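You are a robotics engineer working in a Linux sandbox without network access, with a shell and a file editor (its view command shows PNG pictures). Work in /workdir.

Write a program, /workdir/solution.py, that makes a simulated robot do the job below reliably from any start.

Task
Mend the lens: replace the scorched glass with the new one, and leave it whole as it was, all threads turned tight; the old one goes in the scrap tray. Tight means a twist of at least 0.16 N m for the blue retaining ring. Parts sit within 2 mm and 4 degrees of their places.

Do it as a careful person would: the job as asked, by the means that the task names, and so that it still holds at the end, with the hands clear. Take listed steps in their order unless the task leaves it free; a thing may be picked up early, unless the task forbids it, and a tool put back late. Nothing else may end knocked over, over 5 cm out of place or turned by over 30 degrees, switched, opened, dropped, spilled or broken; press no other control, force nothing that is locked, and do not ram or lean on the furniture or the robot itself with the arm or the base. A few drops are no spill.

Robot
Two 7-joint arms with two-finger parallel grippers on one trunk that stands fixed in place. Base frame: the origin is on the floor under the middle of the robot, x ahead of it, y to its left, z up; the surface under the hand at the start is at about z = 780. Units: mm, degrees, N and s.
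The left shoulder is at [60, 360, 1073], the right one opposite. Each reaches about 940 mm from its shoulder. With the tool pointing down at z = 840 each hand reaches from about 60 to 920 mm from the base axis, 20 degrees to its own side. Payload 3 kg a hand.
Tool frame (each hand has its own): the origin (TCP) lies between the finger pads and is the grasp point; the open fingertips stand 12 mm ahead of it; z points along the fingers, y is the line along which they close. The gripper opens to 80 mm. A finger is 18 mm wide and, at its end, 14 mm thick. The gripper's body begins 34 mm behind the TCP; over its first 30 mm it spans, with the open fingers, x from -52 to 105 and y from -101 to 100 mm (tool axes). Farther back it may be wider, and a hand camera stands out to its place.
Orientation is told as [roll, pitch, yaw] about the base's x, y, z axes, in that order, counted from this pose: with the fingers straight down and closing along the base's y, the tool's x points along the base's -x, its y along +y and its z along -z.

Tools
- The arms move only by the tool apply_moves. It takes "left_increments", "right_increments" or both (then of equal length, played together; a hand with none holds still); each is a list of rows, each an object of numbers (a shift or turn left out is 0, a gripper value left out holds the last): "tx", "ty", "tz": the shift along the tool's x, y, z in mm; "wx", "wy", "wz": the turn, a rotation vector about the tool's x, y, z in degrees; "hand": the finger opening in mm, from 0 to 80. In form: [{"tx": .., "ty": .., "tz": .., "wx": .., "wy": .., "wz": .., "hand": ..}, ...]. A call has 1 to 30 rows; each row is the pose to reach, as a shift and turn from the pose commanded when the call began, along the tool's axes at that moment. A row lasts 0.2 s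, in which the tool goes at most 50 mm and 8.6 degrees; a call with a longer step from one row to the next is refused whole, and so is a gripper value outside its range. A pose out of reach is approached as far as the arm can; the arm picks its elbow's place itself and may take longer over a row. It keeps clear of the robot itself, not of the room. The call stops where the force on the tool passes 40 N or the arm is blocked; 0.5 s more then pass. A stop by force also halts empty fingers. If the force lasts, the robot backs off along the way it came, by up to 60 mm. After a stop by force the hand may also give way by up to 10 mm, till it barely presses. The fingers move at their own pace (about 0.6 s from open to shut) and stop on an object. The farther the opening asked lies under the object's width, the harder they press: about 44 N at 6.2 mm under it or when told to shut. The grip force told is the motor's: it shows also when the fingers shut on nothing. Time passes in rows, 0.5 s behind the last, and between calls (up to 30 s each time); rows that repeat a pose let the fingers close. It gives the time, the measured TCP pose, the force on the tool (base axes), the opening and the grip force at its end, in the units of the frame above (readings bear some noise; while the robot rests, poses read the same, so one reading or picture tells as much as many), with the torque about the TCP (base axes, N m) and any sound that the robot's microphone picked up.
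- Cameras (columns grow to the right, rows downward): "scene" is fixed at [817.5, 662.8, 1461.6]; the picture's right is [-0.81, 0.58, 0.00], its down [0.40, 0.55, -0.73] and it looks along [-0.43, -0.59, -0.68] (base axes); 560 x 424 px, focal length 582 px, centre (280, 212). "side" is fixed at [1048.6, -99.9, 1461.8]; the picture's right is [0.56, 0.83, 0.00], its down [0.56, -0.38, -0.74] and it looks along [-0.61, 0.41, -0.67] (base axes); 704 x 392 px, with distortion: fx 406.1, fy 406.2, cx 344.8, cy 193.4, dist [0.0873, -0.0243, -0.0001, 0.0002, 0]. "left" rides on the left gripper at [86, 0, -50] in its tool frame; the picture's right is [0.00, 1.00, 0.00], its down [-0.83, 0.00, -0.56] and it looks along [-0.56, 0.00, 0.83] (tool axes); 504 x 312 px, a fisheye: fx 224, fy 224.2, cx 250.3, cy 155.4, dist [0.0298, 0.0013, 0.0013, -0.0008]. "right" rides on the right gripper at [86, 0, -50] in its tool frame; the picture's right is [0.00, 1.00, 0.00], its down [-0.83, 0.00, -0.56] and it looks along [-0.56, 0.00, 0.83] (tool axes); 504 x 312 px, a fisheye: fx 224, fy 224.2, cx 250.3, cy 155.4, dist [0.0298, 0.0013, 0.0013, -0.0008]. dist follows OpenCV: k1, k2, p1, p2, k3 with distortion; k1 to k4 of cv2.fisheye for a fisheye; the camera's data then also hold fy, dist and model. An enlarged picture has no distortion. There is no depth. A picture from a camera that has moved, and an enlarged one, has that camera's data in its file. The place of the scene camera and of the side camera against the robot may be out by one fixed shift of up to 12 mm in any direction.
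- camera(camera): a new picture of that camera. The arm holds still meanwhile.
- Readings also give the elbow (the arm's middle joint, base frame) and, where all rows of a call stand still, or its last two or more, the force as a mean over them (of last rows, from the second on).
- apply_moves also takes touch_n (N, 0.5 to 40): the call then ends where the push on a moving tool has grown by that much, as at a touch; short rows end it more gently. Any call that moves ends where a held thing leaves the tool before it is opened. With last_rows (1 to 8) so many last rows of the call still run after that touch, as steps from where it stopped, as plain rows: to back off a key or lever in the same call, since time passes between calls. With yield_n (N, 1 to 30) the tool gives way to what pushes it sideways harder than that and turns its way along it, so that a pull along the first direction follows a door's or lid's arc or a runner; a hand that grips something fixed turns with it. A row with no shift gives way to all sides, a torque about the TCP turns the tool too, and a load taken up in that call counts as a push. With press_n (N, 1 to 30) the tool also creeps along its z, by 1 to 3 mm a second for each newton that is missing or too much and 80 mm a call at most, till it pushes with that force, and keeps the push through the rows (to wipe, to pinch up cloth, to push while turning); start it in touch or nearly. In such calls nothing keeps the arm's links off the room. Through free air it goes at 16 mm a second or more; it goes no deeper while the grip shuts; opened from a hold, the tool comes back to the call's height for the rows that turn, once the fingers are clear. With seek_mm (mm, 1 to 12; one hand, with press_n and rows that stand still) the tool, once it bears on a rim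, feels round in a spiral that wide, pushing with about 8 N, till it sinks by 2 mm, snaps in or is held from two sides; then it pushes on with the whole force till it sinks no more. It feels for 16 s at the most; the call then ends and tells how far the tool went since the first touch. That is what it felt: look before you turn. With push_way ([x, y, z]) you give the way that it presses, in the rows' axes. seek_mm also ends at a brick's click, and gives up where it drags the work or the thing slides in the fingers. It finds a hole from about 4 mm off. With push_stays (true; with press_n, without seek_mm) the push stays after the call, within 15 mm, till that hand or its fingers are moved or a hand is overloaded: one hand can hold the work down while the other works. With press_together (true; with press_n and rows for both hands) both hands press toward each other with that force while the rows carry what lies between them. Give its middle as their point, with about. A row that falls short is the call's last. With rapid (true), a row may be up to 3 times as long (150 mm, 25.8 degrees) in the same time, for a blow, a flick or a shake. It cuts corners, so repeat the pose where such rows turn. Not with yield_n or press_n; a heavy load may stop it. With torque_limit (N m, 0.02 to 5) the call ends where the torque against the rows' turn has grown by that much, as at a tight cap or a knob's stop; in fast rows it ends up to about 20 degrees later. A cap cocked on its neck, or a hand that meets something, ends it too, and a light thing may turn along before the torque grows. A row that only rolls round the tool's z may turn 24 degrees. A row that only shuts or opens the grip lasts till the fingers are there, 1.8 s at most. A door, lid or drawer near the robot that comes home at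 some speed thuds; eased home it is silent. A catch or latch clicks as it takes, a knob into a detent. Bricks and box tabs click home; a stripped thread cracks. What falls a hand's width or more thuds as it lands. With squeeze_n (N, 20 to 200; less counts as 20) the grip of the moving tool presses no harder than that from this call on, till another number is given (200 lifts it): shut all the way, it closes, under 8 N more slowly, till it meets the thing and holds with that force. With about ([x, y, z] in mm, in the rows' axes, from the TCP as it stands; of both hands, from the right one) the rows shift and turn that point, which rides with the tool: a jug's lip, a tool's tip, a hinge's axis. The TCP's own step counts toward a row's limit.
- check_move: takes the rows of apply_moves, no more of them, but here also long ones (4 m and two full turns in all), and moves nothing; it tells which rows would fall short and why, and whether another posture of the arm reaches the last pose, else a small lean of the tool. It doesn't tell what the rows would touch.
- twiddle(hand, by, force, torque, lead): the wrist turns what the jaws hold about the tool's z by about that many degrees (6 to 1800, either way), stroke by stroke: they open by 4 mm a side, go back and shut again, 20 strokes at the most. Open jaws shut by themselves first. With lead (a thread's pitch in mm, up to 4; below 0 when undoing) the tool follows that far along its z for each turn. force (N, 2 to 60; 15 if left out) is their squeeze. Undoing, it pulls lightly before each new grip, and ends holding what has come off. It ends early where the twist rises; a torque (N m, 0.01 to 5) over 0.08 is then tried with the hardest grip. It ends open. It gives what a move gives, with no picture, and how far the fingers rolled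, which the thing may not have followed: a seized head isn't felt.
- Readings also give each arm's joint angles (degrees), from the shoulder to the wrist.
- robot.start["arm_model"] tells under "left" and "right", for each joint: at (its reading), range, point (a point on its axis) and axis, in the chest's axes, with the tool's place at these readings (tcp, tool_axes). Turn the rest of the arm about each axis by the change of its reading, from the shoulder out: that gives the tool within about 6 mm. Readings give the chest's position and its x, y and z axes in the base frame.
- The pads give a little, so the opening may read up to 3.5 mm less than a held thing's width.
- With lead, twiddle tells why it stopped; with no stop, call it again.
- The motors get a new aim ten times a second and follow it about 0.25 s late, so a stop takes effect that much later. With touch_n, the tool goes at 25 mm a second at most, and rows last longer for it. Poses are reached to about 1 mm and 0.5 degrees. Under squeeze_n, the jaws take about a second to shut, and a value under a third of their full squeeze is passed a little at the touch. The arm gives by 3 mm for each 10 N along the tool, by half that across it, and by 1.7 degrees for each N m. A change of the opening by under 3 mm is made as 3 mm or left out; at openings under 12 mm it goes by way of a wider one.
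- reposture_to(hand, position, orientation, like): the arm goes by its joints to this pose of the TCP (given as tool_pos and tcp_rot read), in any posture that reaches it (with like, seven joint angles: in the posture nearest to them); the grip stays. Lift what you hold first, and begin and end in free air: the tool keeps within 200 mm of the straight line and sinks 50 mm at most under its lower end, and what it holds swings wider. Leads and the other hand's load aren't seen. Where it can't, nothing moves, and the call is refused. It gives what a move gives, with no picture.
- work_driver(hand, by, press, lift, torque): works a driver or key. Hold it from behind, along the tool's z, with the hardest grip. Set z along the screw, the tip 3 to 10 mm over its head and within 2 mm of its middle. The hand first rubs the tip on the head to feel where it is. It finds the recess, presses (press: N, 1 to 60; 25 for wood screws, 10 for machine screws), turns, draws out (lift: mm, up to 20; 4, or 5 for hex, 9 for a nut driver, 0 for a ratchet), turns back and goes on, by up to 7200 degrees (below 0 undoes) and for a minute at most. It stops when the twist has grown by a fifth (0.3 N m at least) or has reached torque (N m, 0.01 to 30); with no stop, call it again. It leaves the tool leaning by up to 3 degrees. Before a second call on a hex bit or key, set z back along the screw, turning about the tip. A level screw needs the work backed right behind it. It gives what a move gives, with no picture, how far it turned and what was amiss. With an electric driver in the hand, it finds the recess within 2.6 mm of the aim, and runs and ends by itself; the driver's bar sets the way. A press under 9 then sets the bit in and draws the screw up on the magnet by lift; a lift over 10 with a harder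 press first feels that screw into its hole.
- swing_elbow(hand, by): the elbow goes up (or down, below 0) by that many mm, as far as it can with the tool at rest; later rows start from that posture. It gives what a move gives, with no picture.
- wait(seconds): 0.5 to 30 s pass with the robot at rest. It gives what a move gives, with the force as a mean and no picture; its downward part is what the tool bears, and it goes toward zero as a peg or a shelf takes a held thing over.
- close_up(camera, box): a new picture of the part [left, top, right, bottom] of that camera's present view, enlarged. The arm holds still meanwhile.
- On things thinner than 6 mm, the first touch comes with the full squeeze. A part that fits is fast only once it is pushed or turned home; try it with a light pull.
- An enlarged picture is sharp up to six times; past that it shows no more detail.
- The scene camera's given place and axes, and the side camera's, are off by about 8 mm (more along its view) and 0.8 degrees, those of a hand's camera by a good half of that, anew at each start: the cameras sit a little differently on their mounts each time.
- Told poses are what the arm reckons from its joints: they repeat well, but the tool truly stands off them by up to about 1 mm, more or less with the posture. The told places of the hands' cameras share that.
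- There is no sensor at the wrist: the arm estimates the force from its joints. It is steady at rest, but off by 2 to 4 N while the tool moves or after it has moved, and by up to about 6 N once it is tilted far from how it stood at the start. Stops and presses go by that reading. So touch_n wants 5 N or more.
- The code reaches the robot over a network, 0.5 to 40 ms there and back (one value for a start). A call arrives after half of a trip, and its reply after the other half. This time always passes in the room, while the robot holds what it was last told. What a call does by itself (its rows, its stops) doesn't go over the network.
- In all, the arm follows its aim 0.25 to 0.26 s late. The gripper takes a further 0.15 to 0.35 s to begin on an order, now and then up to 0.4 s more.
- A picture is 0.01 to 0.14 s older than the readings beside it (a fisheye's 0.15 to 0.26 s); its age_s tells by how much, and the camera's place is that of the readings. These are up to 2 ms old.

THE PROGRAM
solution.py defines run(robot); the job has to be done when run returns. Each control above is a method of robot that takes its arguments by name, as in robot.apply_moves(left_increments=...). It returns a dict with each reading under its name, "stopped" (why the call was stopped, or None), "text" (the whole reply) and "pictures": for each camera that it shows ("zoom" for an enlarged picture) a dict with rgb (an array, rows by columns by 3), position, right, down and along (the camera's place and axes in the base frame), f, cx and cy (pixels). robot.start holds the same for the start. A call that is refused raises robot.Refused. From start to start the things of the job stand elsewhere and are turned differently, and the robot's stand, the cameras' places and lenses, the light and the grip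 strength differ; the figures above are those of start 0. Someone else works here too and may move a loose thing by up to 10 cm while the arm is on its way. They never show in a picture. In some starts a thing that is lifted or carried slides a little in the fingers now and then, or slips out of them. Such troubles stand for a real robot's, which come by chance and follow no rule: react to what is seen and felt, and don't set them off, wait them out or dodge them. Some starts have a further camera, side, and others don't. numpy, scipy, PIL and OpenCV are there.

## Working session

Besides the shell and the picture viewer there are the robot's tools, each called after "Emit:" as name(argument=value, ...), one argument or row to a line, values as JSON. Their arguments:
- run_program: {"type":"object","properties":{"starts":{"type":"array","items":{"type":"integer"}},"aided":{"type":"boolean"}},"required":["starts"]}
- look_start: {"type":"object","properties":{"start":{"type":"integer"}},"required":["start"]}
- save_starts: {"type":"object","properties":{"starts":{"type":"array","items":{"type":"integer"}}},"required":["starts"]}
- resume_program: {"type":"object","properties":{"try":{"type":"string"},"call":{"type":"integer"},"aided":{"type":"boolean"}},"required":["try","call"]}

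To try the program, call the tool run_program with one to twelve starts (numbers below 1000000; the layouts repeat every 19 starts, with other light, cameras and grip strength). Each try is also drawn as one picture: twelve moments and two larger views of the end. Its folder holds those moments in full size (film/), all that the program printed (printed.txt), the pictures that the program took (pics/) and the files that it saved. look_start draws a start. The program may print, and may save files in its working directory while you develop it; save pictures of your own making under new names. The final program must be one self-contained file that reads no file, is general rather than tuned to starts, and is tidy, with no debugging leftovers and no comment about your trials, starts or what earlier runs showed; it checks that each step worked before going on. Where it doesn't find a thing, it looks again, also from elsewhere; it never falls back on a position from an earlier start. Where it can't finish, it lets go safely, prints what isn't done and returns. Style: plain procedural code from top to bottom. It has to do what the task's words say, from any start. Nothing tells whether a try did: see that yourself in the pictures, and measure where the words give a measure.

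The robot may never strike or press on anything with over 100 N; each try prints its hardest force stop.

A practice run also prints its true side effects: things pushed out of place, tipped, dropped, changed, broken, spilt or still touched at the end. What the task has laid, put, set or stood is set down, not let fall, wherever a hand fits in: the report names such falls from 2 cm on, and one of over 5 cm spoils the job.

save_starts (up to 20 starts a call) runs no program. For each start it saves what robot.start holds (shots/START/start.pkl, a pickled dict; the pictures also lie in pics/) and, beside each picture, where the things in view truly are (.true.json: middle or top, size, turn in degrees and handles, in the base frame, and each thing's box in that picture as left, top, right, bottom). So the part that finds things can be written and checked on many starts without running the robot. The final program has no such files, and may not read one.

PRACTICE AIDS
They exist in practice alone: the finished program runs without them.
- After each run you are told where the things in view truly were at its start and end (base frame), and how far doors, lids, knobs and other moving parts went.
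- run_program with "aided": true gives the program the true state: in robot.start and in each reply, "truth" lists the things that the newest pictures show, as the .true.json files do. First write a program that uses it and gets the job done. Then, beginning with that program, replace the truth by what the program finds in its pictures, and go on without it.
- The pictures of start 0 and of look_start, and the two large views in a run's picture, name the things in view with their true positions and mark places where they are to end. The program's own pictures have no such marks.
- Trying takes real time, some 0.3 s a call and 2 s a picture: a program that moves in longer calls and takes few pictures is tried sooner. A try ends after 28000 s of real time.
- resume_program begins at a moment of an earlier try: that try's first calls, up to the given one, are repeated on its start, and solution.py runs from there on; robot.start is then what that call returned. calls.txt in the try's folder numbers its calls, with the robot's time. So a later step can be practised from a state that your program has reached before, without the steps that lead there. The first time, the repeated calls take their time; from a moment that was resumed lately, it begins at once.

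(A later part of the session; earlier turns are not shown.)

```bash
cd /workdir && cat dev/p2_motion.py dev/p3_look.py
```

```text
# ---------------------------------------------------------------- moving the arms

def facing(yaw, axis=UP):
    """Tool axes for a yaw about the vertical, with the fingers pointing against axis."""
    lean = Rotation.align_vectors([axis], [UP])[0]
    return (lean * Rotation.from_euler("z", yaw, degrees=True)).as_matrix() @ np.diag([-1.0, 1.0, -1.0])


def tool_pose(hand, reading=None):
    reading = reading or known["reading"]
    turn = Rotation.from_euler("xyz", reading[hand + "_tcp_rot"], degrees=True)
    return np.array(reading[hand + "_tool_pos"], float), turn.as_matrix() @ facing(0)


def stretch(hand, place):
    return np.linalg.norm(np.asarray(place)[..., :2] - SHOULDER[hand], axis=-1)


def bearing_of(hand, place):
    x, y = place[:2] - SHOULDER[hand]
    return float(np.degrees(np.arctan2(y, x)))


def yaw_of(hand, place, axes):
    """The tool's yaw, counted without a jump through the range of the wrist."""
    bearing = bearing_of(hand, place)
    yaw = np.degrees(np.arctan2(-axes[1, 0], -axes[0, 0]))
    return bearing + SIDE[hand] * ((SIDE[hand] * (yaw - bearing) + 225) % 360 - 225)


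def rows_to(hand, position, axes, step, turn_step=8.0):
    here, present = tool_pose(hand)
    shift = present.T @ (position - here)
    turn = Rotation.from_matrix(present.T @ axes).as_rotvec(degrees=True)
    count = int(np.clip(np.ceil(max(np.linalg.norm(shift) / step, np.linalg.norm(turn) / turn_step)), 1, 28))
    return [dict(zip(("tx", "ty", "tz", "wx", "wy", "wz"), (np.r_[shift, turn] * row / count).tolist()))
            for row in range(1, count + 1)]


def play(robot, hand, rows, **options):
    """Run rows on one hand; true if nothing stopped them."""
    known["reading"] = robot.apply_moves(**{hand + "_increments": rows}, **options)
    return not known["reading"]["stopped"]


def move(robot, hand, position, axes=None, step=30.0, turn_step=8.0, rest=0, **options):
    """One straight move to a pose in the base frame; true if nothing stopped it."""
    rows = rows_to(hand, position, tool_pose(hand)[1] if axes is None else axes, step, turn_step)
    return play(robot, hand, rows + rows[-1:] * rest, **options)


def roll(robot, hand, yaw, height, turn_step=8.0, **options):
    """Turn the upright tool on its own axis to a yaw and a height; true if nothing stopped it."""
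    position, axes = tool_pose(hand)
    turn, sink = yaw_of(hand, position, axes) - yaw, position[2] - height
    count = int(np.clip(np.ceil(abs(turn) / turn_step), 1, 29))
    rows = [{"wz": float(turn * row / count), "tz": float(sink * row / count)} for row in range(1, count + 1)]
    return play(robot, hand, rows + rows[-1:], **options)


def can_reach(robot, hand, position, axes):
    reply = robot.check_move(**{hand + "_increments": rows_to(hand, position, axes, 40)})
    return "every row is in reach" in reply["text"]


def set_fingers(robot, hand, opening):
    play(robot, hand, [{"hand": float(opening)}] * 3, squeeze_n=SQUEEZE)


def clear_height():
    """How high the tool has to be for the fingers, and what they hold, to pass over the lens."""
    if not known["held"]:
        return TRAVEL_HEIGHT
    part = PARTS[known["held"]]
    return place_of(known["stack"][-1])[2] + 12 + part["height"] + FINGERTIP - part["grip"]


def rise(robot, hand, step=15.0):
    position = tool_pose(hand)[0]
    return position[2] > clear_height() - 3 or move(robot, hand, np.r_[position[:2], clear_height()], step=step)


def glide(robot, hand, position, axes):
    """Go up, across above everything on the bench, and down to a pose; true on arrival."""
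    here, present = tool_pose(hand)
    first, last = yaw_of(hand, here, present), yaw_of(hand, position, axes)
    step = 15 if known["held"] else 30
    if np.linalg.norm(position[:2] - here[:2]) > 20 or abs(last - first) > 20:
        if not rise(robot, hand):
            return False
        start, end = tool_pose(hand)[0], np.r_[position[:2], max(position[2], clear_height())]
        legs = int(abs(last - first) // 120) + 1
        for leg in range(1, legs + 1):
            share = leg / legs
            turned = axes if leg == legs else facing(first + share * (last - first))
            if not move(robot, hand, start + share * (end - start), turned, step, rest=1):
                return False
        if position[2] >= clear_height():
            return np.linalg.norm(tool_pose(hand)[0] - position) < 6
    return move(robot, hand, position, axes, 15, rest=1) and np.linalg.norm(tool_pose(hand)[0] - position) < 6


def go_home(robot, hand):
    home = np.array([400.0, SIDE[hand] * 400.0, BENCH + 320.0])
    return np.linalg.norm(tool_pose(hand)[0] - home) < 10 or glide(robot, hand, home, facing(0))


def travel(robot, hand, position, axes):
    """Glide to a pose with the other hand out of the way."""
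    go_home(robot, HANDS[hand == "left"])
    return glide(robot, hand, position, axes)


def feel_down(robot, hand, goal, axes, step, beyond=0.0):
    """Go along the fingers to goal, or that much beyond it, until a touch; how far short of goal it ended."""
    for _ in range(2):
        free = move(robot, hand, goal + beyond * axes[:, 2], axes, step, touch_n=TOUCH)
        short = float((goal - tool_pose(hand)[0]) @ axes[:, 2])
        if free or short < 1.5 or (known["held"] and not holds(hand)):
            break
    return short


def grip_yaw(hand, place, opening):
    """The yaw that keeps the gripper's body off the lens and the fingers over bare bench."""
    crowded = cv2.GaussianBlur(1 - known["bare"].astype(np.float32), (0, 0), 1.5)
    along, across = np.meshgrid([-9.0, 0.0, 9.0], np.outer([-1, 1], opening / 2 + np.array([2, 9, 16])).ravel())
    fingers = np.column_stack([along.ravel(), across.ravel()])
    body = np.array([(x, y) for x in range(-50, 110, 20) for y in range(-100, 101, 20)])
    choices = []
    for wrist in range(-185, 100, 10):
        yaw = bearing_of(hand, place) + SIDE[hand] * wrist
        flat = facing(yaw)[:2, :2]
        x, y = flat.T @ (known["place"]["lens"] - place)[:2]
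        room = np.hypot(max(-52 - x, x - 105, 0), max(abs(y) - 101, 0)) - 35
        cost = 3 * max(0, 25 - room) + abs(wrist) / 20
        for outline, weight in ((fingers, 40), (body, 15)):
            cells = np.rint((place[:2] + outline @ flat.T - BENCH_MAP[0, 0, :2]) / MAP_CELL).astype(int)
            column, row = np.clip(cells, 0, np.array(crowded.shape[::-1]) - 1).T
            cost += weight * crowded[row, column].mean()
        choices.append((cost, yaw))
    return min(choices)[1]


# ---------------------------------------------------------------- looking

def camera_now(robot, camera):
    """The camera's data for the present pose of its hand."""
    picture = robot.start["pictures"][camera]
    if camera not in HANDS:
        return picture
    (position, axes), (first_position, first_axes) = tool_pose(camera), tool_pose(camera, robot.start)
    turn = axes @ first_axes.T
    moved = {key: turn @ picture[key] for key in ("right", "down", "along")}
    moved["position"] = position + turn @ (picture["position"] - first_position)
    return remounted(dict(picture, **moved), known["mount"].get(camera, np.zeros(6)))


def from_lens():
    return np.linalg.norm(BENCH_MAP[..., :2] - known["place"]["lens"][:2], axis=-1)


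def bench_room():
    """For each cell of the bare bench that adjoins the lens, how far the nearest thing or edge is."""
    room = cv2.distanceTransform(np.pad(known["bare"], 1).astype(np.uint8), cv2.DIST_L2, 5)[1:-1, 1:-1] * MAP_CELL
    count, labels = cv2.connectedComponents((room > 6).astype(np.uint8))
    adjoining = np.bincount(labels[from_lens() < 130], minlength=count) > 100
    return room * (adjoining[labels] & (labels > 0))


def overview(robot, camera):
    """A whole picture; that of a calibrated hand camera also renews the map of bare bench."""
    picture = robot.camera(camera=camera)["pictures"][camera]
    if camera not in known["mount"]:
        return picture
    picture = remounted(picture, known["mount"][camera])
    tones, visible = bench_tones(picture)
    sight = BENCH_MAP - picture["position"]
    visible &= np.linalg.norm(sight[..., :2], axis=-1) < 1.3 * -sight[..., 2]
    visible &= sight @ picture["down"] < (0.03 if known["held"] else 0.25) * (sight @ picture["along"])
    sample = visible & (bench_room() > 0)
    if sample.sum() < 500:
        sample = visible & (from_lens() < 200) & (tones[..., 2] > tones[..., 1] + 0.05)
    if sample.sum() > 200:
        known["bare"][visible] = bare_bench(tones, np.median(tones[sample], axis=0))[visible]
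    return picture


def close_up(robot, camera, centre, radius):
    """An enlarged picture of a level disc, or None if its middle is out of view."""
    view = camera_now(robot, camera)
    if not in_picture(view, project(view, centre), 8):
        return None
    size = np.array(view["rgb"].shape[1::-1])
    pixels = np.clip(project(view, centre + radius * spokes(UP, 24)), 0, size)
    middle, half = (pixels.min(0) + pixels.max(0)) / 2, max(np.ptp(pixels, axis=0).max() / 2, 36)
    box = np.r_[np.maximum(middle - half, 0), np.minimum(middle + half, size)]
    picture = robot.close_up(camera=camera, box=[int(edge) for edge in box])["pictures"]["zoom"]
    return remounted(picture, known["mount"].get(camera, np.zeros(6)))


def place_of(name):
    """Where the middle of a part's top face was last seen."""
    if name in known["stack"]:
        return np.r_[known["place"]["lens"][:2], BENCH + PARTS[name]["seated"]]
    return known["place"][name]


def remember(name, fit):
    known["place"]["lens" if name in known["stack"] else name] = fit["centre"]


def look(robot, camera, name, guess, span, depths=(0.0,), axes=(UP,)):
    """Measure a part near guess in an enlarged picture; None unless it is clearly that part."""
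    picture = close_up(robot, camera, guess, PARTS[name]["wall"] + span + 3)
    if picture is None:
        return None
    fit = measure(picture, name, guess, span, depths, axes, may_lean=len(axes) > 1)
    return dict(fit, picture=picture) if fit and fit["score"] > 0.48 else None


def leanings(axis, *angles):
    return [axis] + [leaned(axis, *angle * way[:2]) for angle in angles for way in spokes(UP, 8)]


def look_closely(robot, hand, name, span):
    """Measure a part from above it, wherever it stands: in the lens, on the bench or on an edge."""
    if name in known["stack"]:
        return look(robot, hand, name, place_of(name), span, (0.0, -2.0, 2.0, -4.0, -6.0), leanings(UP, 6))
    return look(robot, hand, name, place_of(name), span, (0.0, -2.5, 2.5, -5.0, 5.0), leanings(UP, 5, 10))


def spot(robot, camera, name):
    """Find a part or the tray anywhere in a camera's view and remember its place; true if found."""
    picture = overview(robot, camera)
    if name == "tray":
        place = find_tray(picture)
        if place is not None:
            known["place"]["tray"] = place
        return place is not None
    part = PARTS[name]
    loose = name not in known["stack"]
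    tops = [part["height"] + 2, part["height"] + 20, part["seated"] + 4] if loose else [part["seated"]]
    candidates = [candidate for top in tops for candidate in
                  rim_candidates(picture, name, BENCH_MAP.mean((0, 1)) + top * UP, UP, 480, 1.5, 5)]
    tried = []
    for score, place, _ in sorted(candidates, key=lambda candidate: -candidate[0]):
        sight = (place - picture["position"]) / np.linalg.norm(place - picture["position"])
        if score < 0.2 or len(tried) == 5 or any(angle_between(sight, other) < 1 for other in tried):
            continue
        tried.append(sight)
        fit = look(robot, camera, name, place, 8, np.arange(-16, 17, 4.0), leanings(UP, 10) if loose else (UP,))
        if not fit or abs(fit["centre"][2] - place[2]) > 30:
            continue
        if "glass" not in name or (scorched_share(fit["picture"], fit) > 0.1) == (name == "scorched glass"):
            remember(name, fit if camera in known["mount"] else dict(centre=place))
            return True
    return False


def search(robot, name, hand=None):
    """Look for a thing with every camera, then with the hands from other places; true if found."""
    fixed = [camera for camera in ("scene", "side") if camera in robot.start["pictures"]]
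    if any(spot(robot, camera, name) for camera in ([hand] if hand else []) + fixed):
        return True
    if known["held"]:
        return False
    for x, y in ((560, 120), (680, 60), (460, 200), (640, 300), (560, -60)):
        for viewer in HANDS:
            travel(robot, viewer, np.array([x, SIDE[viewer] * y, BENCH + 280]), facing(0))
            if spot(robot, viewer, name):
                return True
        if any(spot(robot, camera, name) for camera in fixed):
            return True
    return False


def calibrate(robot, hand):
    """Learn how the hand's camera sits on its mount from views of the blue ring; true on success."""
    ring = place_of("blue ring")
    station = ring.copy()
    station[:2] += (SHOULDER[hand] - ring[:2]) * max(0, 1 - (REACH - 25) / stretch(hand, ring))
    known["mount"].pop(hand, None)
    views = []
    guess = ring
    for height, wrist in ((110, 0), (110, 70), (45, 70), (45, -70), (110, -70)):
        travel(robot, hand, station + height * UP, facing(bearing_of(hand, station) + wrist))
        fit = look(robot, hand, "blue ring", guess, 22 if views else 40, np.arange(-20, 21, 1.6))
        if fit:
            views.append(fit)
            guess = np.r_[fit["centre"][:2], ring[2]]
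        elif not views:
            return False
    if len(views) < 4:
        return False

    def rim_misses(values):
        misses = []
        for view in views:
            told, true = view["picture"], remounted(view["picture"], values[:6])
            turn = sum(np.outer(told[key], true[key]) for key in ("right", "down", "along"))
            for rays, key in zip(view["rays"], ("hole", "face")):
                radii = ray_radii(true["position"], rays @ turn, np.r_[values[6:], ring[2]], UP)
                misses.append(radii - PARTS["blue ring"][key])
        return np.concatenate(misses)

    def misfit(values):
        return np.r_[values[:3] / 8, values[3:6] / 0.4, np.arcsinh(2 * rim_misses(values)) / 4]

    values = least_squares(misfit, np.r_[np.zeros(6), guess[:2]]).x
    known["place"]["lens"] = np.r_[values[6:], ring[2]]
    if np.percentile(np.abs(rim_misses(values)), 90) > 1.2:
        return False
    known["mount"][hand] = values[:6]
    return True


def survey(robot, hand):
    """Map the bare bench on a hand's side of the lens."""
    lens = known["place"]["lens"]
    for back, aside in ((130, 170), (130, 20)):
        travel(robot, hand, np.array([min(lens[0] - back, 600), lens[1] + SIDE[hand] * aside, BENCH + 280]), facing(0))
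        overview(robot, hand)


def free_spot(name, hands):
    """The cost of the best bare place for a part that the hands reach (infinite without one), and the place."""
    wall, room, distance = PARTS[name]["wall"], bench_room(), from_lens()
    far = np.max([stretch(hand, BENCH_MAP) for hand in hands], axis=0)
    cost = 6 * np.maximum(0, wall + 34 - room) + np.maximum(0, 160 - distance) + 0.3 * distance
    cost += 0.5 * np.maximum(0, far - 740)
    cost[(room < wall + 6) | (far > REACH - 8) | (distance < 110)] = np.inf
    best = np.unravel_index(cost.argmin(), cost.shape)
    return cost[best], BENCH_MAP[best].copy()


def mark_taken(place, radius):
    known["bare"][np.linalg.norm(BENCH_MAP[..., :2] - place[:2], axis=-1) < radius] = False
```

```bash
cd /workdir && cat dev/p4_work.py dev/p5_main.py dev/hooks.py
```

```text
# ---------------------------------------------------------------- handling parts

def holds(hand):
    """Whether the fingers press on something as wide as the part that they should hold."""
    gap, force = known["reading"][hand + "_finger_gap"], known["reading"][hand + "_gripper_force"]
    return bool(known["held"]) and abs(gap - (2 * PARTS[known["held"]]["wall"] - 1.3)) < 3 and force > 8


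def in_hand(robot, hand, name):
    """The middle and the axis of the held part's top face in the tool's frame, or None."""
    position, axes = tool_pose(hand)
    guess = position + axes[:, 2] * (FINGERTIP - PARTS[name]["grip"])
    fit = look(robot, hand, name, guess, 8, (0.0, 1.5, -1.5, 3.0, -3.0, 4.5, 6.0), leanings(-axes[:, 2], 5, 10))
    return fit and (axes.T @ (fit["centre"] - position), axes.T @ fit["axis"])


def carrying_pose(hold, yaw, top):
    """The tool pose that puts a held part upright with the middle of its top face at top."""
    centre, axis = hold
    axes = facing(yaw)
    if angle_between(axes @ axis, UP) > 0.7:
        axes = Rotation.align_vectors([UP], [axes @ axis])[0].as_matrix() @ axes
    return top - axes @ centre, axes


def let_go(robot, hand, name, clearance=8.0):
    """Open the fingers and draw the hand straight back."""
    set_fingers(robot, hand, min(80, 2 * (PARTS[name]["wall"] + clearance)))
    known["held"] = None
    position, axes = tool_pose(hand)
    move(robot, hand, position - 45 * axes[:, 2], step=12, rest=1)


def hover(robot, hand, name, height):
    """Go over a part and measure it, finding it anew if it is gone; the fit and the yaw, or None."""
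    for _ in range(4):
        place = place_of(name)
        if stretch(hand, place) > REACH + 12:
            return None
        if name in known["stack"]:
            yaw = bearing_of(hand, place)
        else:
            yaw = grip_yaw(hand, place, 2 * PARTS[name]["wall"] + 16)
        if known["held"]:
            travel(robot, hand, np.r_[place[:2], clear_height()], facing(yaw))
            if not holds(hand):
                return None
        travel(robot, hand, place + height * UP, facing(yaw))
        if known["held"] and not holds(hand):
            return None
        fit = look_closely(robot, hand, name, 22)
        if fit:
            remember(name, fit)
            if np.linalg.norm(fit["centre"][:2] - place[:2]) < 10:
                return fit, yaw
        elif not search(robot, name, hand):
            return None
    return None


def grip(robot, hand, name):
    """Close the fingers on a part's wall, squarely and to the right depth; true if it is held."""
    part = PARTS[name]
    found = hover(robot, hand, name, 85)
    if not found:
        return False
    fit, yaw = found
    if name not in known["stack"]:
        overview(robot, hand)
        yaw = grip_yaw(hand, fit["centre"], 2 * part["wall"] + 16)
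        travel(robot, hand, fit["centre"] + 85 * UP, facing(yaw))
    set_fingers(robot, hand, min(80, 2 * part["wall"] + 18))
    axis = fit["axis"] if angle_between(fit["axis"], UP) > 2 else UP
    axes = facing(yaw, axis)
    if axis is not UP and not can_reach(robot, hand, fit["centre"], axes):
        axis, axes = UP, facing(yaw)
    if feel_down(robot, hand, fit["centre"] + 28 * axis, axes, 5) > 3:
        return False
    fit = look(robot, hand, name, fit["centre"], 8, (0.0, -1.5, 1.5), leanings(fit["axis"], 4))
    if not fit:
        return False
    remember(name, fit)
    move(robot, hand, fit["centre"] + (FINGERTIP + 5) * axis, axes, 8, touch_n=TOUCH)
    if feel_down(robot, hand, fit["centre"] + (FINGERTIP - part["grip"]) * axis, axes, 3) > 2:
        return False
    set_fingers(robot, hand, 0)
    known["held"] = name
    hold = holds(hand) and in_hand(robot, hand, name)
    if not hold or np.linalg.norm(hold[0][:2]) > 2.5:
        let_go(robot, hand, name)
        return False
    return True


def regrip(robot, hand, yaw, height):
    """Open the fingers, turn the hand round the blue ring and close them again; true if it is held."""
    set_fingers(robot, hand, 74)
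    if not roll(robot, hand, yaw, height):
        return False
    set_fingers(robot, hand, 0)
    return holds(hand)


def unscrew(robot, hand):
    """Turn the gripped blue ring, stroke by stroke, until a light pull lifts it; true if it is then held."""
    position = tool_pose(hand)[0]
    bearing, height = bearing_of(hand, position), position[2]
    for _ in range(12):
        height += PITCH * STROKE / 360
        if not roll(robot, hand, bearing + STROKE / 2, height):
            return False
        play(robot, hand, [{"tz": -float(lift)} for lift in range(1, 10)], touch_n=8)
        if tool_pose(hand)[0][2] > height + 5 and known["reading"][hand + "_contact_force"][2] > -10:
            return holds(hand)
        if not regrip(robot, hand, bearing - STROKE / 2, height):
            return False
    return False


def twist_of(robot, hand):
    """Twist the blue ring a little further and let it go; the torque that the hand loses by that."""
    play(robot, hand, [{"wz": 1.5}, {"wz": 3.0}, {"wz": 3.0}])
    twisting = known["reading"][hand + "_moment"][2]
    set_fingers(robot, hand, 74)
    return twisting - known["reading"][hand + "_moment"][2]


def screw_on(robot, hand):
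    """Turn the gripped blue ring on, stroke by stroke, until it is tight; true if it is."""
    position = tool_pose(hand)[0]
    bearing, height = bearing_of(hand, position), position[2]
    lowest = BENCH + PARTS["blue ring"]["seated"] + FINGERTIP - PARTS["blue ring"]["grip"]
    for _ in range(24):
        height = max(lowest, height - PITCH * STROKE / 360)
        if not roll(robot, hand, bearing - STROKE / 2, height - 1, 5, torque_limit=0.32):
            if not holds(hand):
                return False
            if twist_of(robot, hand) > TIGHT:
                return True
        if not regrip(robot, hand, bearing + STROKE / 2, height):
            return False
    return False


def pick_up(robot, hand, name):
    """Take a part off the lens or off the bench and lift it clear; true if it is held."""
    if not grip(robot, hand, name):
        rise(robot, hand)
        return False
    if name == "blue ring" and name in known["stack"] and not unscrew(robot, hand):
        let_go(robot, hand, name, 11)
        return False
    if name in known["stack"]:
        known["place"][name] = place_of(name)
        known["stack"].remove(name)
    position, axes = tool_pose(hand)
    move(robot, hand, position - 20 * axes[:, 2], step=5)
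    return holds(hand)


def stand_on(robot, hand, name, floor):
    """Carry the held part over a level floor, lower it until it stands, and let go; true if it did."""
    yaw = grip_yaw(hand, floor, 2 * PARTS[name]["wall"] + 14)
    if not (travel(robot, hand, np.r_[floor[:2], clear_height()], facing(yaw)) and holds(hand)):
        return False
    top = floor + PARTS[name]["height"] * UP
    hold = in_hand(robot, hand, name) or (np.array([0, 0, FINGERTIP - PARTS[name]["grip"]]), -UP)
    goal, axes = carrying_pose(hold, yaw, top)
    if angle_between(hold[1], -UP) > 3 and not can_reach(robot, hand, goal, axes):
        goal, axes = carrying_pose((hold[0], -UP), yaw, top)
    stood = feel_down(robot, hand, goal + 10 * UP, axes, 5) < 3 and holds(hand)
    if not (stood and -5 < feel_down(robot, hand, goal, axes, 2, beyond=8) < 7 and holds(hand)):
        rise(robot, hand)
        return False
    known["place"][name] = tool_pose(hand)[0] + axes @ hold[0]
    mark_taken(floor, PARTS[name]["wall"])
    let_go(robot, hand, name, 5.5)
    return True


def set_aside(robot, hand, name, hands):
    """Stand the held part on bare bench where the given hands reach it; true if it stands there."""
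    for _ in range(5):
        cost, place = free_spot(name, hands)
        if np.isinf(cost) or not holds(hand):
            return False
        if stand_on(robot, hand, name, place):
            return True
        if holds(hand):
            overview(robot, hand)
            mark_taken(place, 15)
    return False


def put_back(robot, hand):
    """Lower the held part where it was taken from until it touches, and let go."""
    name = known["held"]
    place = known["place"][name]
    axes = facing(grip_yaw(hand, place, 2 * PARTS[name]["wall"] + 14))
    travel(robot, hand, np.r_[place[:2], clear_height()], axes)
    feel_down(robot, hand, np.r_[place[:2], BENCH + FINGERTIP], axes, 3)
    let_go(robot, hand, name, 5.5)


def seat(robot, hand, name):
    """Lower the held part into or onto the top of the lens; true once it is down, still in the fingers."""
    below = known["stack"][-1]
    lead_in = PARTS[below]["seated"] - (PARTS[name]["seated"] - PARTS[name]["height"])
    allowed = 6.0 if name == "blue ring" else 1.5
    for _ in range(4):
        found = holds(hand) and hover(robot, hand, below, 107 if name == "blue ring" else 76)
        hold = found and in_hand(robot, hand, name)
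        if not hold or angle_between(hold[1], -UP) > 4:
            return False
        fit, yaw = found
        goal, axes = carrying_pose(hold, yaw, np.r_[fit["centre"][:2], BENCH + PARTS[name]["seated"]])
        if feel_down(robot, hand, goal + (lead_in + 4) * UP, axes, 5) < 2 and holds(hand):
            short = feel_down(robot, hand, goal, axes, 1.5, beyond=4)
            if short > allowed and holds(hand):
                play(robot, hand, [{}] * 3, press_n=8, seek_mm=3)
                short = float(tool_pose(hand)[0][2] - goal[2])
            if -3 < short < allowed and holds(hand):
                return True
        rise(robot, hand, 8)
    return False


# ---------------------------------------------------------------- the job

def tighten(robot, hand):
    """Take the blue ring afresh on the lens, screw it tight and let go; true if it is tight."""
    for _ in range(3):
        tight = grip(robot, hand, "blue ring") and screw_on(robot, hand)
        if known["held"]:
            let_go(robot, hand, "blue ring", 11)
        if tight:
            return True
    return False


def fit_in_lens(robot, hand, name):
    """Put the held part on top of the lens, and see that it sits level, centred and fully down."""
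    if not seat(robot, hand, name):
        return False
    middle = known["place"]["lens"]
    let_go(robot, hand, name, 11)
    known["stack"].append(name)
    found = (name != "blue ring" or tighten(robot, hand)) and hover(robot, hand, name, 50)
    if not found:
        return False
    x, y, z = found[0]["centre"] - np.r_[middle[:2], BENCH + PARTS[name]["seated"]]
    centred = name == "blue ring" or np.hypot(x, y) < 3
    return centred and abs(z) < 2 and angle_between(found[0]["axis"], UP) < 2.5


def view_tray(robot, hand):
    """Look at the tray from above, finding it anew if it is gone; true if it was seen from there."""
    for _ in range(3):
        place = known["place"]["tray"].copy()
        place[:2] += (SHOULDER[hand] - place[:2]) * max(0, 1 - (REACH - 25) / stretch(hand, place))
        travel(robot, hand, place + 190 * UP, facing(bearing_of(hand, place)))
        if spot(robot, hand, "tray"):
            return True
        if not search(robot, "tray", hand):
            return False
    return False


def put_in_tray(robot, hand, name):
    """Stand the held part in the middle of the tray, and see that it lies there."""
    if not (stand_on(robot, hand, name, known["place"]["tray"]) and view_tray(robot, hand)):
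        return False
    fit = look_closely(robot, hand, name, 22)
    if not (fit or search(robot, name, hand)):
        return False
    offset = (fit["centre"] if fit else place_of(name)) - known["place"]["tray"]
    return np.linalg.norm(offset[:2]) < 36 and offset[2] < PARTS[name]["height"] + 6


def choose_hand(name, goal):
    """The hand that takes the part next, and the hands that must reach it if it is to be set aside."""
    hands, source = list(known["mount"]), place_of(name)
    nearest = min(hands, key=lambda hand: stretch(hand, source))
    if goal == "bench":
        able = [hand for hand in hands if stretch(hand, source) < REACH] or [nearest]
        hand = min(able, key=lambda hand: free_spot(name, [hand])[0] + max(0, stretch(hand, source) - 700))
        return hand, [hand]
    ends = [source, known["place"][goal]]
    hand = min(hands, key=lambda hand: stretch(hand, ends).max())
    if stretch(hand, ends).max() < REACH or nearest == min(hands, key=lambda hand: stretch(hand, ends[1])):
        return hand, []
    return nearest, hands


def bring(robot, name, goal):
    """Take a part to the "bench", the "tray" or the "lens"; true when it is there."""
    for _ in range(10):
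        hand, users = choose_hand(name, goal)
        if users:
            survey(robot, hand)
        elif goal == "tray" and not view_tray(robot, hand):
            return False
        hand, users = choose_hand(name, goal)
        if pick_up(robot, hand, name):
            if users:
                done = set_aside(robot, hand, name, users) and goal == "bench"
            else:
                done = put_in_tray(robot, hand, name) if goal == "tray" else fit_in_lens(robot, hand, name)
            if done:
                return True
            if holds(hand) and not set_aside(robot, hand, name, [hand]) and holds(hand):
                return False
        if known["held"]:
            known["held"] = None
            rise(robot, hand)
            set_fingers(robot, hand, 80)
            if not search(robot, name, hand):
                return False
    return False


def prepare(robot):
    """Find the things of the job, calibrate the hands' cameras and map the bench; true on success."""
    if not all(search(robot, name) for name in ("blue ring", "new glass", "tray")):
        return False
    for hand in sorted(HANDS, key=lambda hand: -stretch(hand, known["place"]["lens"])):
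        for _ in range(3):
            if calibrate(robot, hand):
                survey(robot, hand)
                break
            if not search(robot, "blue ring", hand):
                return False
    return bool(known["mount"])


def run(robot):
    known.update(reading=robot.start, mount={}, place={}, held=None, bare=np.zeros(BENCH_MAP.shape[:2], bool),
                 stack=["neck", "scorched glass", "brass ring", "blue ring"])
    steps = list(STEPS)
    try:
        ready = prepare(robot)
        while ready and steps and bring(robot, *steps[0][:2]):
            steps.pop(0)
    except robot.Refused as refusal:
        print("The robot refused a call:", refusal)
    if steps:
        print("Not done:", "; ".join(words for _, _, words in steps))
    else:
        print("The lens is mended, and the scorched glass is in the scrap tray.")
    for hand in HANDS:
        if holds(hand):
            put_back(robot, hand)
    known["held"] = None
    for hand in HANDS:
        go_home(robot, hand)


# ======== development hooks ========
import time as _time, pickle as _pickle, os as _os
np.set_printoptions(precision=2, suppress=True, linewidth=200)
_log = open("log.txt", "w")
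_n = [0]
_depth = [0]
def _say(*a):
    print("%3d" % _n[0], " " * _depth[0], *a, file=_log, flush=True)
_print = print
def print(*a, **k):
    if "file" in k: return _print(*a, **k)
    _say("PRINT", *a)
    if not str(a[0]).isupper(): _print(*a)
class _Proxy:
    def __init__(s, r): s._r = r; s.start = r.start; s.Refused = r.Refused
    def __getattr__(s, m):
        f = getattr(s._r, m)
        def g(**k):
            _n[0] += 1
            r = f(**k)
            if "left_tool_pos" in r:
                h = k.get("hand") or ("left" if "left_increments" in k else "right")
                ex = [l for l in r["text"].split("\n") if not l.startswith(("left", "right", "chest", "time", "stopped"))]
                if "heard" in r["text"] or "left the tool" in r["text"]: _say("EVENT", ex, r["stopped"])
                st = (r["stopped"] or "").replace("; the commanded pose now lies on the row's line, as far along as the tool got", "").replace("the force on the tool changed by as much as was asked", "touch")
                _say(".", m[:5], h[0], {a: b for a, b in k.items() if "incr" not in a and a not in ("hand", "squeeze_n")} or "", "t%.0f" % r["time"], r[h + "_tool_pos"], r[h + "_tcp_rot"], "F", r[h + "_contact_force"], "Mz", r[h + "_moment"][2], "gap", r[h + "_finger_gap"], r[h + "_gripper_force"], st, ex or "")
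            return r
        return g
def _plain():
    return {k: (v if k != "reading" else None) for k, v in known.items()}
def _short(v):
    if isinstance(v, dict) and "score" in v: return "fit(%s tilt %s s%.2f)" % (v["centre"], v["axis"][:2] * 57.3, v["score"])
    if isinstance(v, tuple): return "(" + ", ".join(_short(x) for x in v) + ")"
    if isinstance(v, (float, np.floating)): return "%.2f" % v
    return str(v)
def _trace(name, enter=True):
    f = globals()[name]
    def g(*a, **k):
        args = " ".join(x for x in a if isinstance(x, str))
        if enter: _say(">", name, args); _depth[0] += 1
        if name in ("pick_up", "screw_on", "search"): _pickle.dump(_plain(), open("known_%d.pkl" % _n[0], "wb"))
        t = _time.process_time()
        r = f(*a, **k)
        if enter: _depth[0] -= 1
        _say("<", name, args, _short(r), "" if enter else "%.1fs" % (_time.process_time() - t))
        if name == "measure":
            _pickle.dump((({x: y for x, y in a[0].items() if x != "smooth"},) + a[1:], k), open("m_%03d.pkl" % _n[0], "wb"))
        if name == "calibrate": _say("   mount", known["mount"], known["place"])
        if name == "free_spot": cv2.imwrite("bare_%03d.png" % _n[0], known["bare"].astype(np.uint8) * 255)
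        return r
    globals()[name] = g
for _f in "bring pick_up grip seat set_aside stand_on put_in_tray search calibrate unscrew screw_on fit_in_lens tighten put_back".split():
    if _f in globals(): _trace(_f)
for _f in "measure scorched_share in_hand spot free_spot find_tray choose_hand twist_of feel_down can_reach".split(): _trace(_f, False)
_run = run
def run(robot):
    try: _run(_Proxy(robot))
    finally: _pickle.dump(_plain(), open("known_end.pkl", "wb"))
```

```bash
cd /workdir && ls runs | tail -20; ls runs/020_start41 | head -30; grep -v '\. apply' runs/020_start41/log.txt | tail -120 | cut -c1-220
```

```text
018_start30
018_start31
018_start32
018_start33
018_start34
018_start35
018_start36
019_start35
020_start101
020_start102
020_start38
020_start39
020_start41
020_start42
020_start43
020_start44
020_start45
020_start46
020_start47
020_start56
bare_042.png
bare_046.png
bare_098.png
bare_100.png
calls.txt
film
film.png
known_0.pkl
known_102.pkl
known_2.pkl
known_46.pkl
known_5.pkl
known_end.pkl
log.txt
m_002.pkl
m_004.pkl
m_005.pkl
m_009.pkl
m_011.pkl
m_013.pkl
m_018.pkl
m_020.pkl
m_027.pkl
m_029.pkl
m_031.pkl
m_036.pkl
m_038.pkl
m_048.pkl
m_051.pkl
m_055.pkl
 13   < measure blue ring fit([773.    90.65 871.97] tilt [-0.24  0.29] s0.63) 0.5s
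 18   < measure blue ring fit([774.57  76.   873.09] tilt [ 0.22 -0.18] s0.60) 0.5s
 20   < measure blue ring fit([774.88  76.53 873.61] tilt [ 0.   -0.13] s0.92) 0.3s
 20  < calibrate right True 
 20     mount {'right': array([ 2.87, -2.  , -8.77,  0.25, -0.02, -0.02])} {'lens': array([771.85,  82.55, 878.  ]), 'new glass': array([763.5, 304.5, 798. ]), 'tray': array([701., -70., 784.])}
 24  > calibrate left
 27   < measure blue ring fit([773.34  82.96 882.79] tilt [0.01 0.31] s0.94) 0.5s
 29   < measure blue ring fit([770.59  84.26 882.82] tilt [-0.23  0.01] s0.96) 0.3s
 31   < measure blue ring fit([769.62  84.72 882.57] tilt [-0.24  0.01] s0.92) 0.3s
 36   < measure blue ring fit([773.04  79.1  882.35] tilt [0.09 0.  ] s0.91) 0.3s
 38   < measure blue ring fit([773.46  78.58 882.68] tilt [ 0.   -0.01] s0.95) 0.3s
 38  < calibrate left True 
 38     mount {'right': array([ 2.87, -2.  , -8.77,  0.25, -0.02, -0.02]), 'left': array([-3.06, -3.65,  2.23,  0.26,  0.16,  0.08])} {'lens': array([770.6 ,  81.21, 878.  ]), 'new glass': array([763.5, 304.5, 798. ]), '
 42  > bring blue ring bench
 42   < free_spot blue ring (66.30, [674. 280. 780.]) 0.0s
 42   < choose_hand blue ring bench (left, ['left']) 0.0s
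 46   < free_spot blue ring (67.24, [678. 176. 780.]) 0.0s
 46   < choose_hand blue ring bench (left, ['left']) 0.0s
 46   > pick_up left blue ring
 46    > grip left blue ring
 48     < measure blue ring fit([769.74  81.73 877.23] tilt [ 0.41 -0.02] s0.94) 0.6s
 50     < feel_down left 0.17 0.0s
 51     < measure blue ring fit([770.55  81.22 878.63] tilt [ 0.17 -0.04] s0.93) 0.3s
 53     < feel_down left -0.23 0.0s
 55     < measure blue ring fit([770.5   81.31 878.6 ] tilt [ 0.22 -0.18] s0.92) 1.0s
 55     < in_hand left blue ring ([ 0.03 -0.42 -4.01], [-0.01  0.   -1.  ]) 1.1s
 55    < grip left blue ring True 
 55    > unscrew left
 97    < unscrew left True 
 98   < pick_up left blue ring True 
 98   > set_aside left blue ring
 98    < free_spot blue ring (67.27, [678. 176. 780.]) 0.0s
 98    > stand_on left blue ring
100     EVENT ['heard: thud'] stopped in row 10 (left hand): the held thing left the tool; the commanded pose is now the measured one
100    < stand_on left blue ring False 
100    < free_spot blue ring (67.27, [678. 176. 780.]) 0.0s
100   < set_aside left blue ring False 
102   > search blue ring left
104    < measure blue ring fit([691.23 181.06 798.99] tilt [7.67 5.68] s0.05) 1.1s
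105    < measure blue ring fit([910.46 438.07 877.71] tilt [-7.23  5.44] s0.20) 0.9s
106    < measure blue ring fit([688.96 182.65 799.83] tilt [9.44 6.69] s0.06) 0.9s
107    < measure blue ring fit([684.74 185.15 818.31] tilt [-11.28  -4.12] s0.05) 1.0s
108    < measure blue ring fit([978.96 482.31 854.1 ] tilt [-10.73  -0.94] s0.20) 0.8s
108    < spot left blue ring False 5.2s
110    < measure blue ring fit([667.05 217.12 806.86] tilt [-7.98  6.31] s0.09) 1.0s
110    < spot scene blue ring False 1.3s
112    < measure blue ring fit([675.93 174.85 808.84] tilt [12.08  0.44] s0.13) 1.1s
112    < spot side blue ring False 1.4s
115    < measure blue ring fit([694.81 189.41 806.52] tilt [ 1.28 10.03] s0.07) 1.0s
116    < measure blue ring fit([674.   171.67 807.06] tilt [1.23 9.32] s0.08) 0.9s
117    < measure blue ring fit([653.95 181.2  858.31] tilt [2.17 5.1 ] s0.08) 0.9s
118    < measure blue ring None 0.6s
118    < spot left blue ring False 3.8s
122    < measure blue ring fit([662.71 159.09 809.51] tilt [7.09 7.91] s0.17) 1.0s
123    < measure blue ring None 0.8s
124    < measure blue ring fit([672.08 167.62 837.49] tilt [  3.53 -13.44] s0.12) 0.9s
124    < spot right blue ring False 3.0s
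126    < measure blue ring fit([667.66 228.16 791.36] tilt [ -1.6  -10.13] s0.09) 1.0s
126    < spot scene blue ring False 1.3s
128    < measure blue ring fit([669.33 176.09 802.47] tilt [13.52  1.02] s0.13) 1.0s
128    < spot side blue ring False 1.3s
132    < measure blue ring fit([691.72 193.86 795.4 ] tilt [8.32 6.3 ] s0.07) 0.9s
133    < measure blue ring fit([ 681.86  163.41 1051.26] tilt [-3.71 17.41] s0.01) 0.8s
134    < measure blue ring None 0.7s
135    < measure blue ring fit([663.58 159.58 868.86] tilt [10.82  4.23] s0.10) 1.1s
136    < measure blue ring None 0.7s
136    < spot left blue ring False 4.6s
140    < measure blue ring fit([692.9  206.75 799.25] tilt [11.67 -2.52] s0.13) 1.1s
141    < measure blue ring fit([674.61 182.39 800.85] tilt [12.42  0.89] s0.15) 1.0s
142    < measure blue ring fit([1028.99  426.55  882.91] tilt [-5.36  4.65] s0.22) 0.9s
143    < measure blue ring None 0.7s
143    < spot right blue ring False 4.0s
145    < measure blue ring fit([670.25 206.65 814.58] tilt [-9.06  7.48] s0.10) 0.9s
145    < spot scene blue ring False 1.1s
147    < measure blue ring fit([631.6  186.39 782.78] tilt [12.97 -0.86] s0.10) 0.9s
148    < measure blue ring fit([663.28 176.36 794.53] tilt [7.01 3.84] s0.13) 1.0s
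148    < spot side blue ring False 2.3s
152    < measure blue ring fit([706.86 189.88 803.2 ] tilt [-7.88 -9.61] s0.08) 0.9s
153    < measure blue ring fit([1015.72  531.53  862.61] tilt [ 7.04 -7.08] s0.14) 0.9s
154    < measure blue ring fit([674.93 174.24 798.79] tilt [7.1  9.56] s0.08) 0.9s
154    < spot left blue ring False 3.1s
158    < measure blue ring fit([707.87 215.5  787.45] tilt [  0.05 -16.96] s0.37) 0.8s
159    < measure blue ring fit([673.31 178.99 788.7 ] tilt [ 6.24 -0.19] s0.18) 0.9s
160    < measure blue ring None 0.7s
160    < spot right blue ring False 2.7s
162    < measure blue ring fit([665.89 234.03 786.68] tilt [ -1.51 -10.72] s0.10) 1.0s
162    < spot scene blue ring False 1.3s
163    < spot side blue ring False 0.3s
167    < measure blue ring fit([679.9  182.87 824.74] tilt [-5.12 -9.45] s0.06) 1.0s
168    < measure blue ring fit([675.25 188.47 819.35] tilt [-8.11  0.32] s0.07) 0.9s
169    < measure blue ring None 0.6s
170    < measure blue ring None 0.6s
171    < measure blue ring None 0.7s
171    < spot left blue ring False 4.2s
175    < measure blue ring fit([672.66 166.25 801.59] tilt [-12.21   1.43] s0.20) 0.9s
176    < measure blue ring fit([706.62 239.07 795.69] tilt [ 7.5  -7.59] s0.24) 1.0s
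177    < measure blue ring fit([663.93 172.27 825.64] tilt [ 6.06 -6.13] s0.22) 0.9s
177    < spot right blue ring False 3.2s
179    < measure blue ring fit([670.   207.52 813.88] tilt [-8.64  7.72] s0.10) 1.0s
179    < spot scene blue ring False 1.3s
181    < measure blue ring fit([643.7  183.66 796.89] tilt [  2.77 -12.21] s0.09) 1.1s
181    < spot side blue ring False 1.4s
185    < measure blue ring fit([652.9  151.4  822.35] tilt [9.93 9.98] s0.17) 0.9s
186    < measure blue ring fit([673.7  173.33 832.14] tilt [ -0.03 -11.74] s0.24) 0.9s
187    < measure blue ring fit([627.11 128.98 867.55] tilt [-6.7  -3.89] s0.12) 1.0s
188    < measure blue ring fit([973.24 409.46 887.04] tilt [-6.13  5.63] s0.21) 1.0s
189    < measure blue ring fit([939.66 388.87 896.95] tilt [-11.14  -1.37] s0.18) 0.7s
189    < spot left blue ring False 4.7s
193    < measure blue ring fit([674.65 183.42 832.98] tilt [ 0.12 12.75] s0.15) 0.9s
194    < measure blue ring None 0.8s
195    < measure blue ring None 0.7s
195    < spot right blue ring False 2.8s
197    < measure blue ring fit([668.72 212.16 810.31] tilt [-8.33  7.53] s0.10) 0.9s
197    < spot scene blue ring False 1.2s
199    < measure blue ring fit([679.81 174.13 812.57] tilt [10.74 -0.15] s0.13) 0.9s
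200    < measure blue ring fit([653.21 182.22 803.96] tilt [  7.23 -10.99] s0.09) 1.0s
200    < spot side blue ring False 2.2s
200   < search blue ring left False 
200  < bring blue ring bench False 
200  PRINT Not done: unscrew the blue retaining ring; take off the brass pressure ring; put the scorched glass in the scrap tray; set the new glass in the barrel; put the brass pressure ring back; screw the blue retainin
```

```bash
cd /workdir && cat rep.sh; N=3 ./rep.sh runs/020_start* 2>&1 | cut -c1-200 | head -120
```

```text
#!/bin/bash
# compact report of unusual things in a run's log
for d in "$@"; do echo "== $d"; grep -v '\. apply' $d/log.txt | grep 'False\|None\|EVENT\|PRINT\|twist_of' | grep -v 'spot scene\|spot side\|find_tray' | cut -c1-170 | head -${N:-14}; done
== runs/020_start101
257      < twist_of left 0.01 0.0s
275      < twist_of left 0.50 0.0s
279  PRINT The lens is mended, and the scorched glass is in the scrap tray.
== runs/020_start102
244      < twist_of left 0.03 0.0s
254      < twist_of left 0.01 0.0s
264      < twist_of left -0.02 0.0s
== runs/020_start38
262      < twist_of left 0.01 0.0s
276      < twist_of left 0.69 0.0s
282  PRINT The lens is mended, and the scorched glass is in the scrap tray.
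== runs/020_start39
268      < twist_of left 0.62 0.0s
274  PRINT The lens is mended, and the scorched glass is in the scrap tray.
== runs/020_start41
  4   < measure new glass None 0.4s
100     EVENT ['heard: thud'] stopped in row 10 (left hand): the held thing left the tool; the commanded pose is now the measured one
100    < stand_on left blue ring False 
== runs/020_start42
271      < twist_of right 0.90 0.0s
277  PRINT The lens is mended, and the scorched glass is in the scrap tray.
== runs/020_start43
254      < twist_of left -0.01 0.0s
280      < twist_of left 0.29 0.0s
284  PRINT The lens is mended, and the scorched glass is in the scrap tray.
== runs/020_start44
250      < twist_of left 0.03 0.0s
276      < twist_of left 0.30 0.0s
282  PRINT The lens is mended, and the scorched glass is in the scrap tray.
== runs/020_start45
271      < twist_of left 0.45 0.0s
277  PRINT The lens is mended, and the scorched glass is in the scrap tray.
== runs/020_start46
240      < twist_of left 0.02 0.0s
270      < twist_of left 0.23 0.0s
276      < twist_of left 0.27 0.0s
== runs/020_start47
210     < measure blue ring None 0.2s
210    < grip left blue ring False 
211   < pick_up left blue ring False 
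== runs/020_start56
275      < twist_of left 0.30 0.0s
281  PRINT The lens is mended, and the scorched glass is in the scrap tray.
```

```bash
cd /workdir && grep -n '' runs/020_start41/log.txt | sed -n '/unscrew left True/,/search blue ring left/p' | cut -c1-260 | head -30; cat runs/020_start41/printed.txt | tail; sed -n 90,104p runs/020_start41/calls.txt | cut -c1-300; ls runs/020_start41/film runs/020_start41/pics | head -60
```

```text
118: 97    < unscrew left True 
119: 98    . apply l  t186 [770.4, 81.0, 908.2] [-0.3, -0.1, 43.6] F [-0.3, 1.1, -2.1] Mz -0.15 gap 57.8 23.8  
120: 98   < pick_up left blue ring True 
121: 98   > set_aside left blue ring
122: 98    < free_spot blue ring (67.27, [678. 176. 780.]) 0.0s
123: 98    > stand_on left blue ring
124: 99     . apply l  t186 [770.0, 81.1, 916.3] [-0.3, -0.1, 43.6] F [1.0, 0.0, -1.6] Mz -0.11 gap 57.8 24.1  
125:100     EVENT ['heard: thud'] stopped in row 10 (left hand): the held thing left the tool; the commanded pose is now the measured one
126:100     . apply l  t189 [678.3, 176.0, 917.2] [0.2, -0.1, -21.7] F [1.0, 0.1, 0.4] Mz -0.04 gap 25.1 0.0 stopped in row 10 (left hand): the held thing left the tool; the commanded pose is now the measured one ['heard: thud']
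127:100    < stand_on left blue ring False 
128:100    < free_spot blue ring (67.27, [678. 176. 780.]) 0.0s
129:100   < set_aside left blue ring False 
130:101   . apply l  t190 [678.5, 176.1, 934.8] [0.2, -0.1, -21.7] F [0.2, 0.7, -1.2] Mz -0.1 gap 0.0 19.1  
131:102   . apply l  t192 [678.4, 176.1, 934.9] [0.2, -0.1, -21.7] F [0.1, 0.7, -0.9] Mz -0.1 gap 80.2 0.1  
132:102   > search blue ring left
Not done: unscrew the blue retaining ring; take off the brass pressure ring; put the scorched glass in the scrap tray; set the new glass in the barrel; put the brass pressure ring back; screw the blue retaining ring tight
90 164.5 s apply_moves
91 168.6 s apply_moves
92 170.3 s apply_moves
93 171.9 s apply_moves
94 176.0 s apply_moves
95 177.5 s apply_moves
96 181.6 s apply_moves
97 183.9 s apply_moves
98 185.5 s apply_moves
99 186.2 s apply_moves
100 188.9 s apply_moves
101 189.9 s apply_moves
102 191.6 s apply_moves
103 191.6 s camera
104 192.0 s close_up
runs/020_start41/film:
00_0s.png
01_7s.png
02_30s.png
03_54s.png
04_81s.png
05_107s.png
06_128s.png
07_164s.png
08_197s.png
09_239s.png
10_277s.png
11_313s.png

runs/020_start41/pics:
000_left.json
000_left.png
000_right.json
000_right.png
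000_scene.json
000_scene.png
000_side.json
000_side.png
001_scene.json
001_scene.png
002_zoom.json
002_zoom.png
003_scene.json
003_scene.png
004_zoom.json
004_zoom.png
005_zoom.json
005_zoom.png
006_scene.json
006_scene.png
010_zoom.json
010_zoom.png
012_zoom.json
012_zoom.png
015_zoom.json
015_zoom.png
021_zoom.json
021_zoom.png
023_zoom.json
023_zoom.png
026_right.json
026_right.png
028_right.json
028_right.png
032_zoom.json
032_zoom.png
035_zoom.json
035_zoom.png
037_zoom.json
037_zoom.png
043_zoom.json
043_zoom.png
046_zoom.json
046_zoom.png
048_left.json
```

View /workdir/runs/020_start41/film.png

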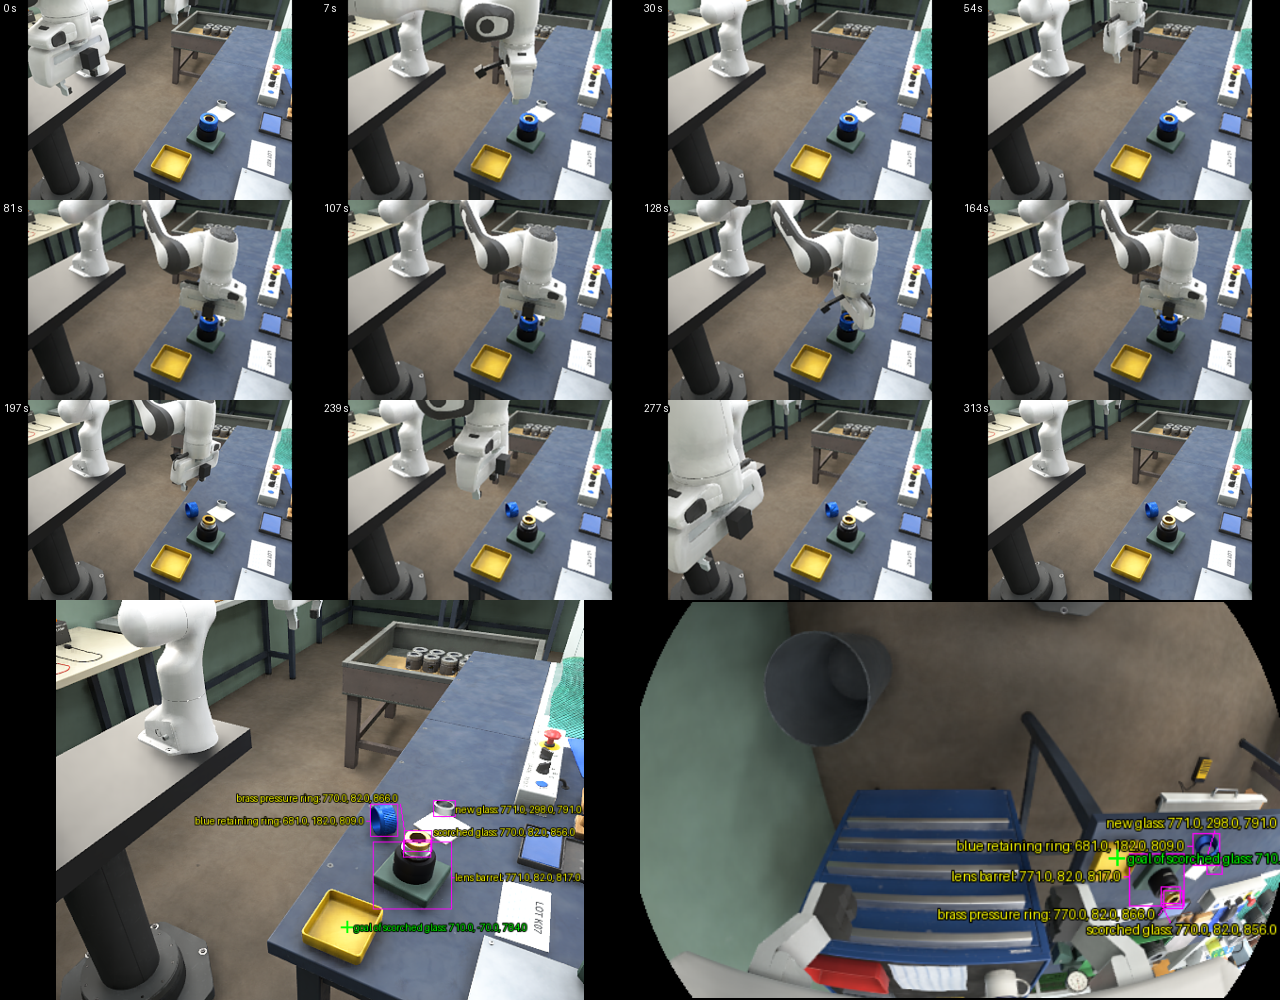

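```bash
cd /workdir && cat mont.py; ls runs/020_start41/pics/*.png | sed -n '28,200p' | xargs -n1 basename | tr '\n' ' '; python3 mont.py /tmp/a.png 6 210 $(ls runs/020_start41/pics/*zoom.png | sed -n '17,46p')
```

```text
import sys,cv2,numpy as np
out=sys.argv[1]; cols=int(sys.argv[2]); sz=int(sys.argv[3]); ims=[]
for f in sys.argv[4:]:
    i=cv2.imread(f); k=sz/max(i.shape[:2]); i=cv2.resize(i,None,fx=k,fy=k,interpolation=cv2.INTER_CUBIC if k>1 else cv2.INTER_AREA)
    cv2.putText(i,f.split('/')[-1][:30],(3,12),0,0.4,(0,255,255),1); ims.append(i)
H=max(i.shape[0] for i in ims); W=max(i.shape[1] for i in ims)
ims=[cv2.copyMakeBorder(i,0,H-i.shape[0],0,W-i.shape[1],0) for i in ims]
while len(ims)%cols: ims.append(np.zeros_like(ims[0]))
cv2.imwrite(out,np.vstack([np.hstack(ims[i:i+cols]) for i in range(0,len(ims),cols)]))
061_zoom.png 066_zoom.png 129_left.png 130_zoom.png 131_zoom.png 132_zoom.png 133_zoom.png 134_zoom.png 136_scene.png 137_zoom.png 138_side.png 139_zoom.png 141_left.png 142_zoom.png 143_zoom.png 144_zoom.png 145_zoom.png 149_right.png 150_zoom.png 151_zoom.png 152_zoom.png 153_scene.png 154_zoom.png 155_side.png 156_zoom.png 159_left.png 160_zoom.png 161_zoom.png 162_zoom.png 164_zoom.png 165_zoom.png 168_right.png 169_zoom.png 170_zoom.png 171_zoom.png 173_zoom.png 174_scene.png 175_zoom.png 176_side.png 177_zoom.png 178_zoom.png 181_left.png 182_zoom.png 183_zoom.png 184_zoom.png 188_right.png 189_zoom.png 190_zoom.png 191_zoom.png 192_scene.png 193_zoom.png 194_side.png 197_left.png 198_zoom.png 199_zoom.png 200_zoom.png 201_zoom.png 202_zoom.png 206_right.png 207_zoom.png 208_zoom.png 209_zoom.png 210_scene.png 211_zoom.png 212_side.png 213_zoom.png 216_left.png 217_zoom.png 218_zoom.png 219_zoom.png 220_zoom.png 221_zoom.png 225_right.png 226_zoom.png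 227_zoom.png 228_zoom.png 229_scene.png 230_zoom.png 231_side.png 232_zoom.png 233_zoom.png 
```

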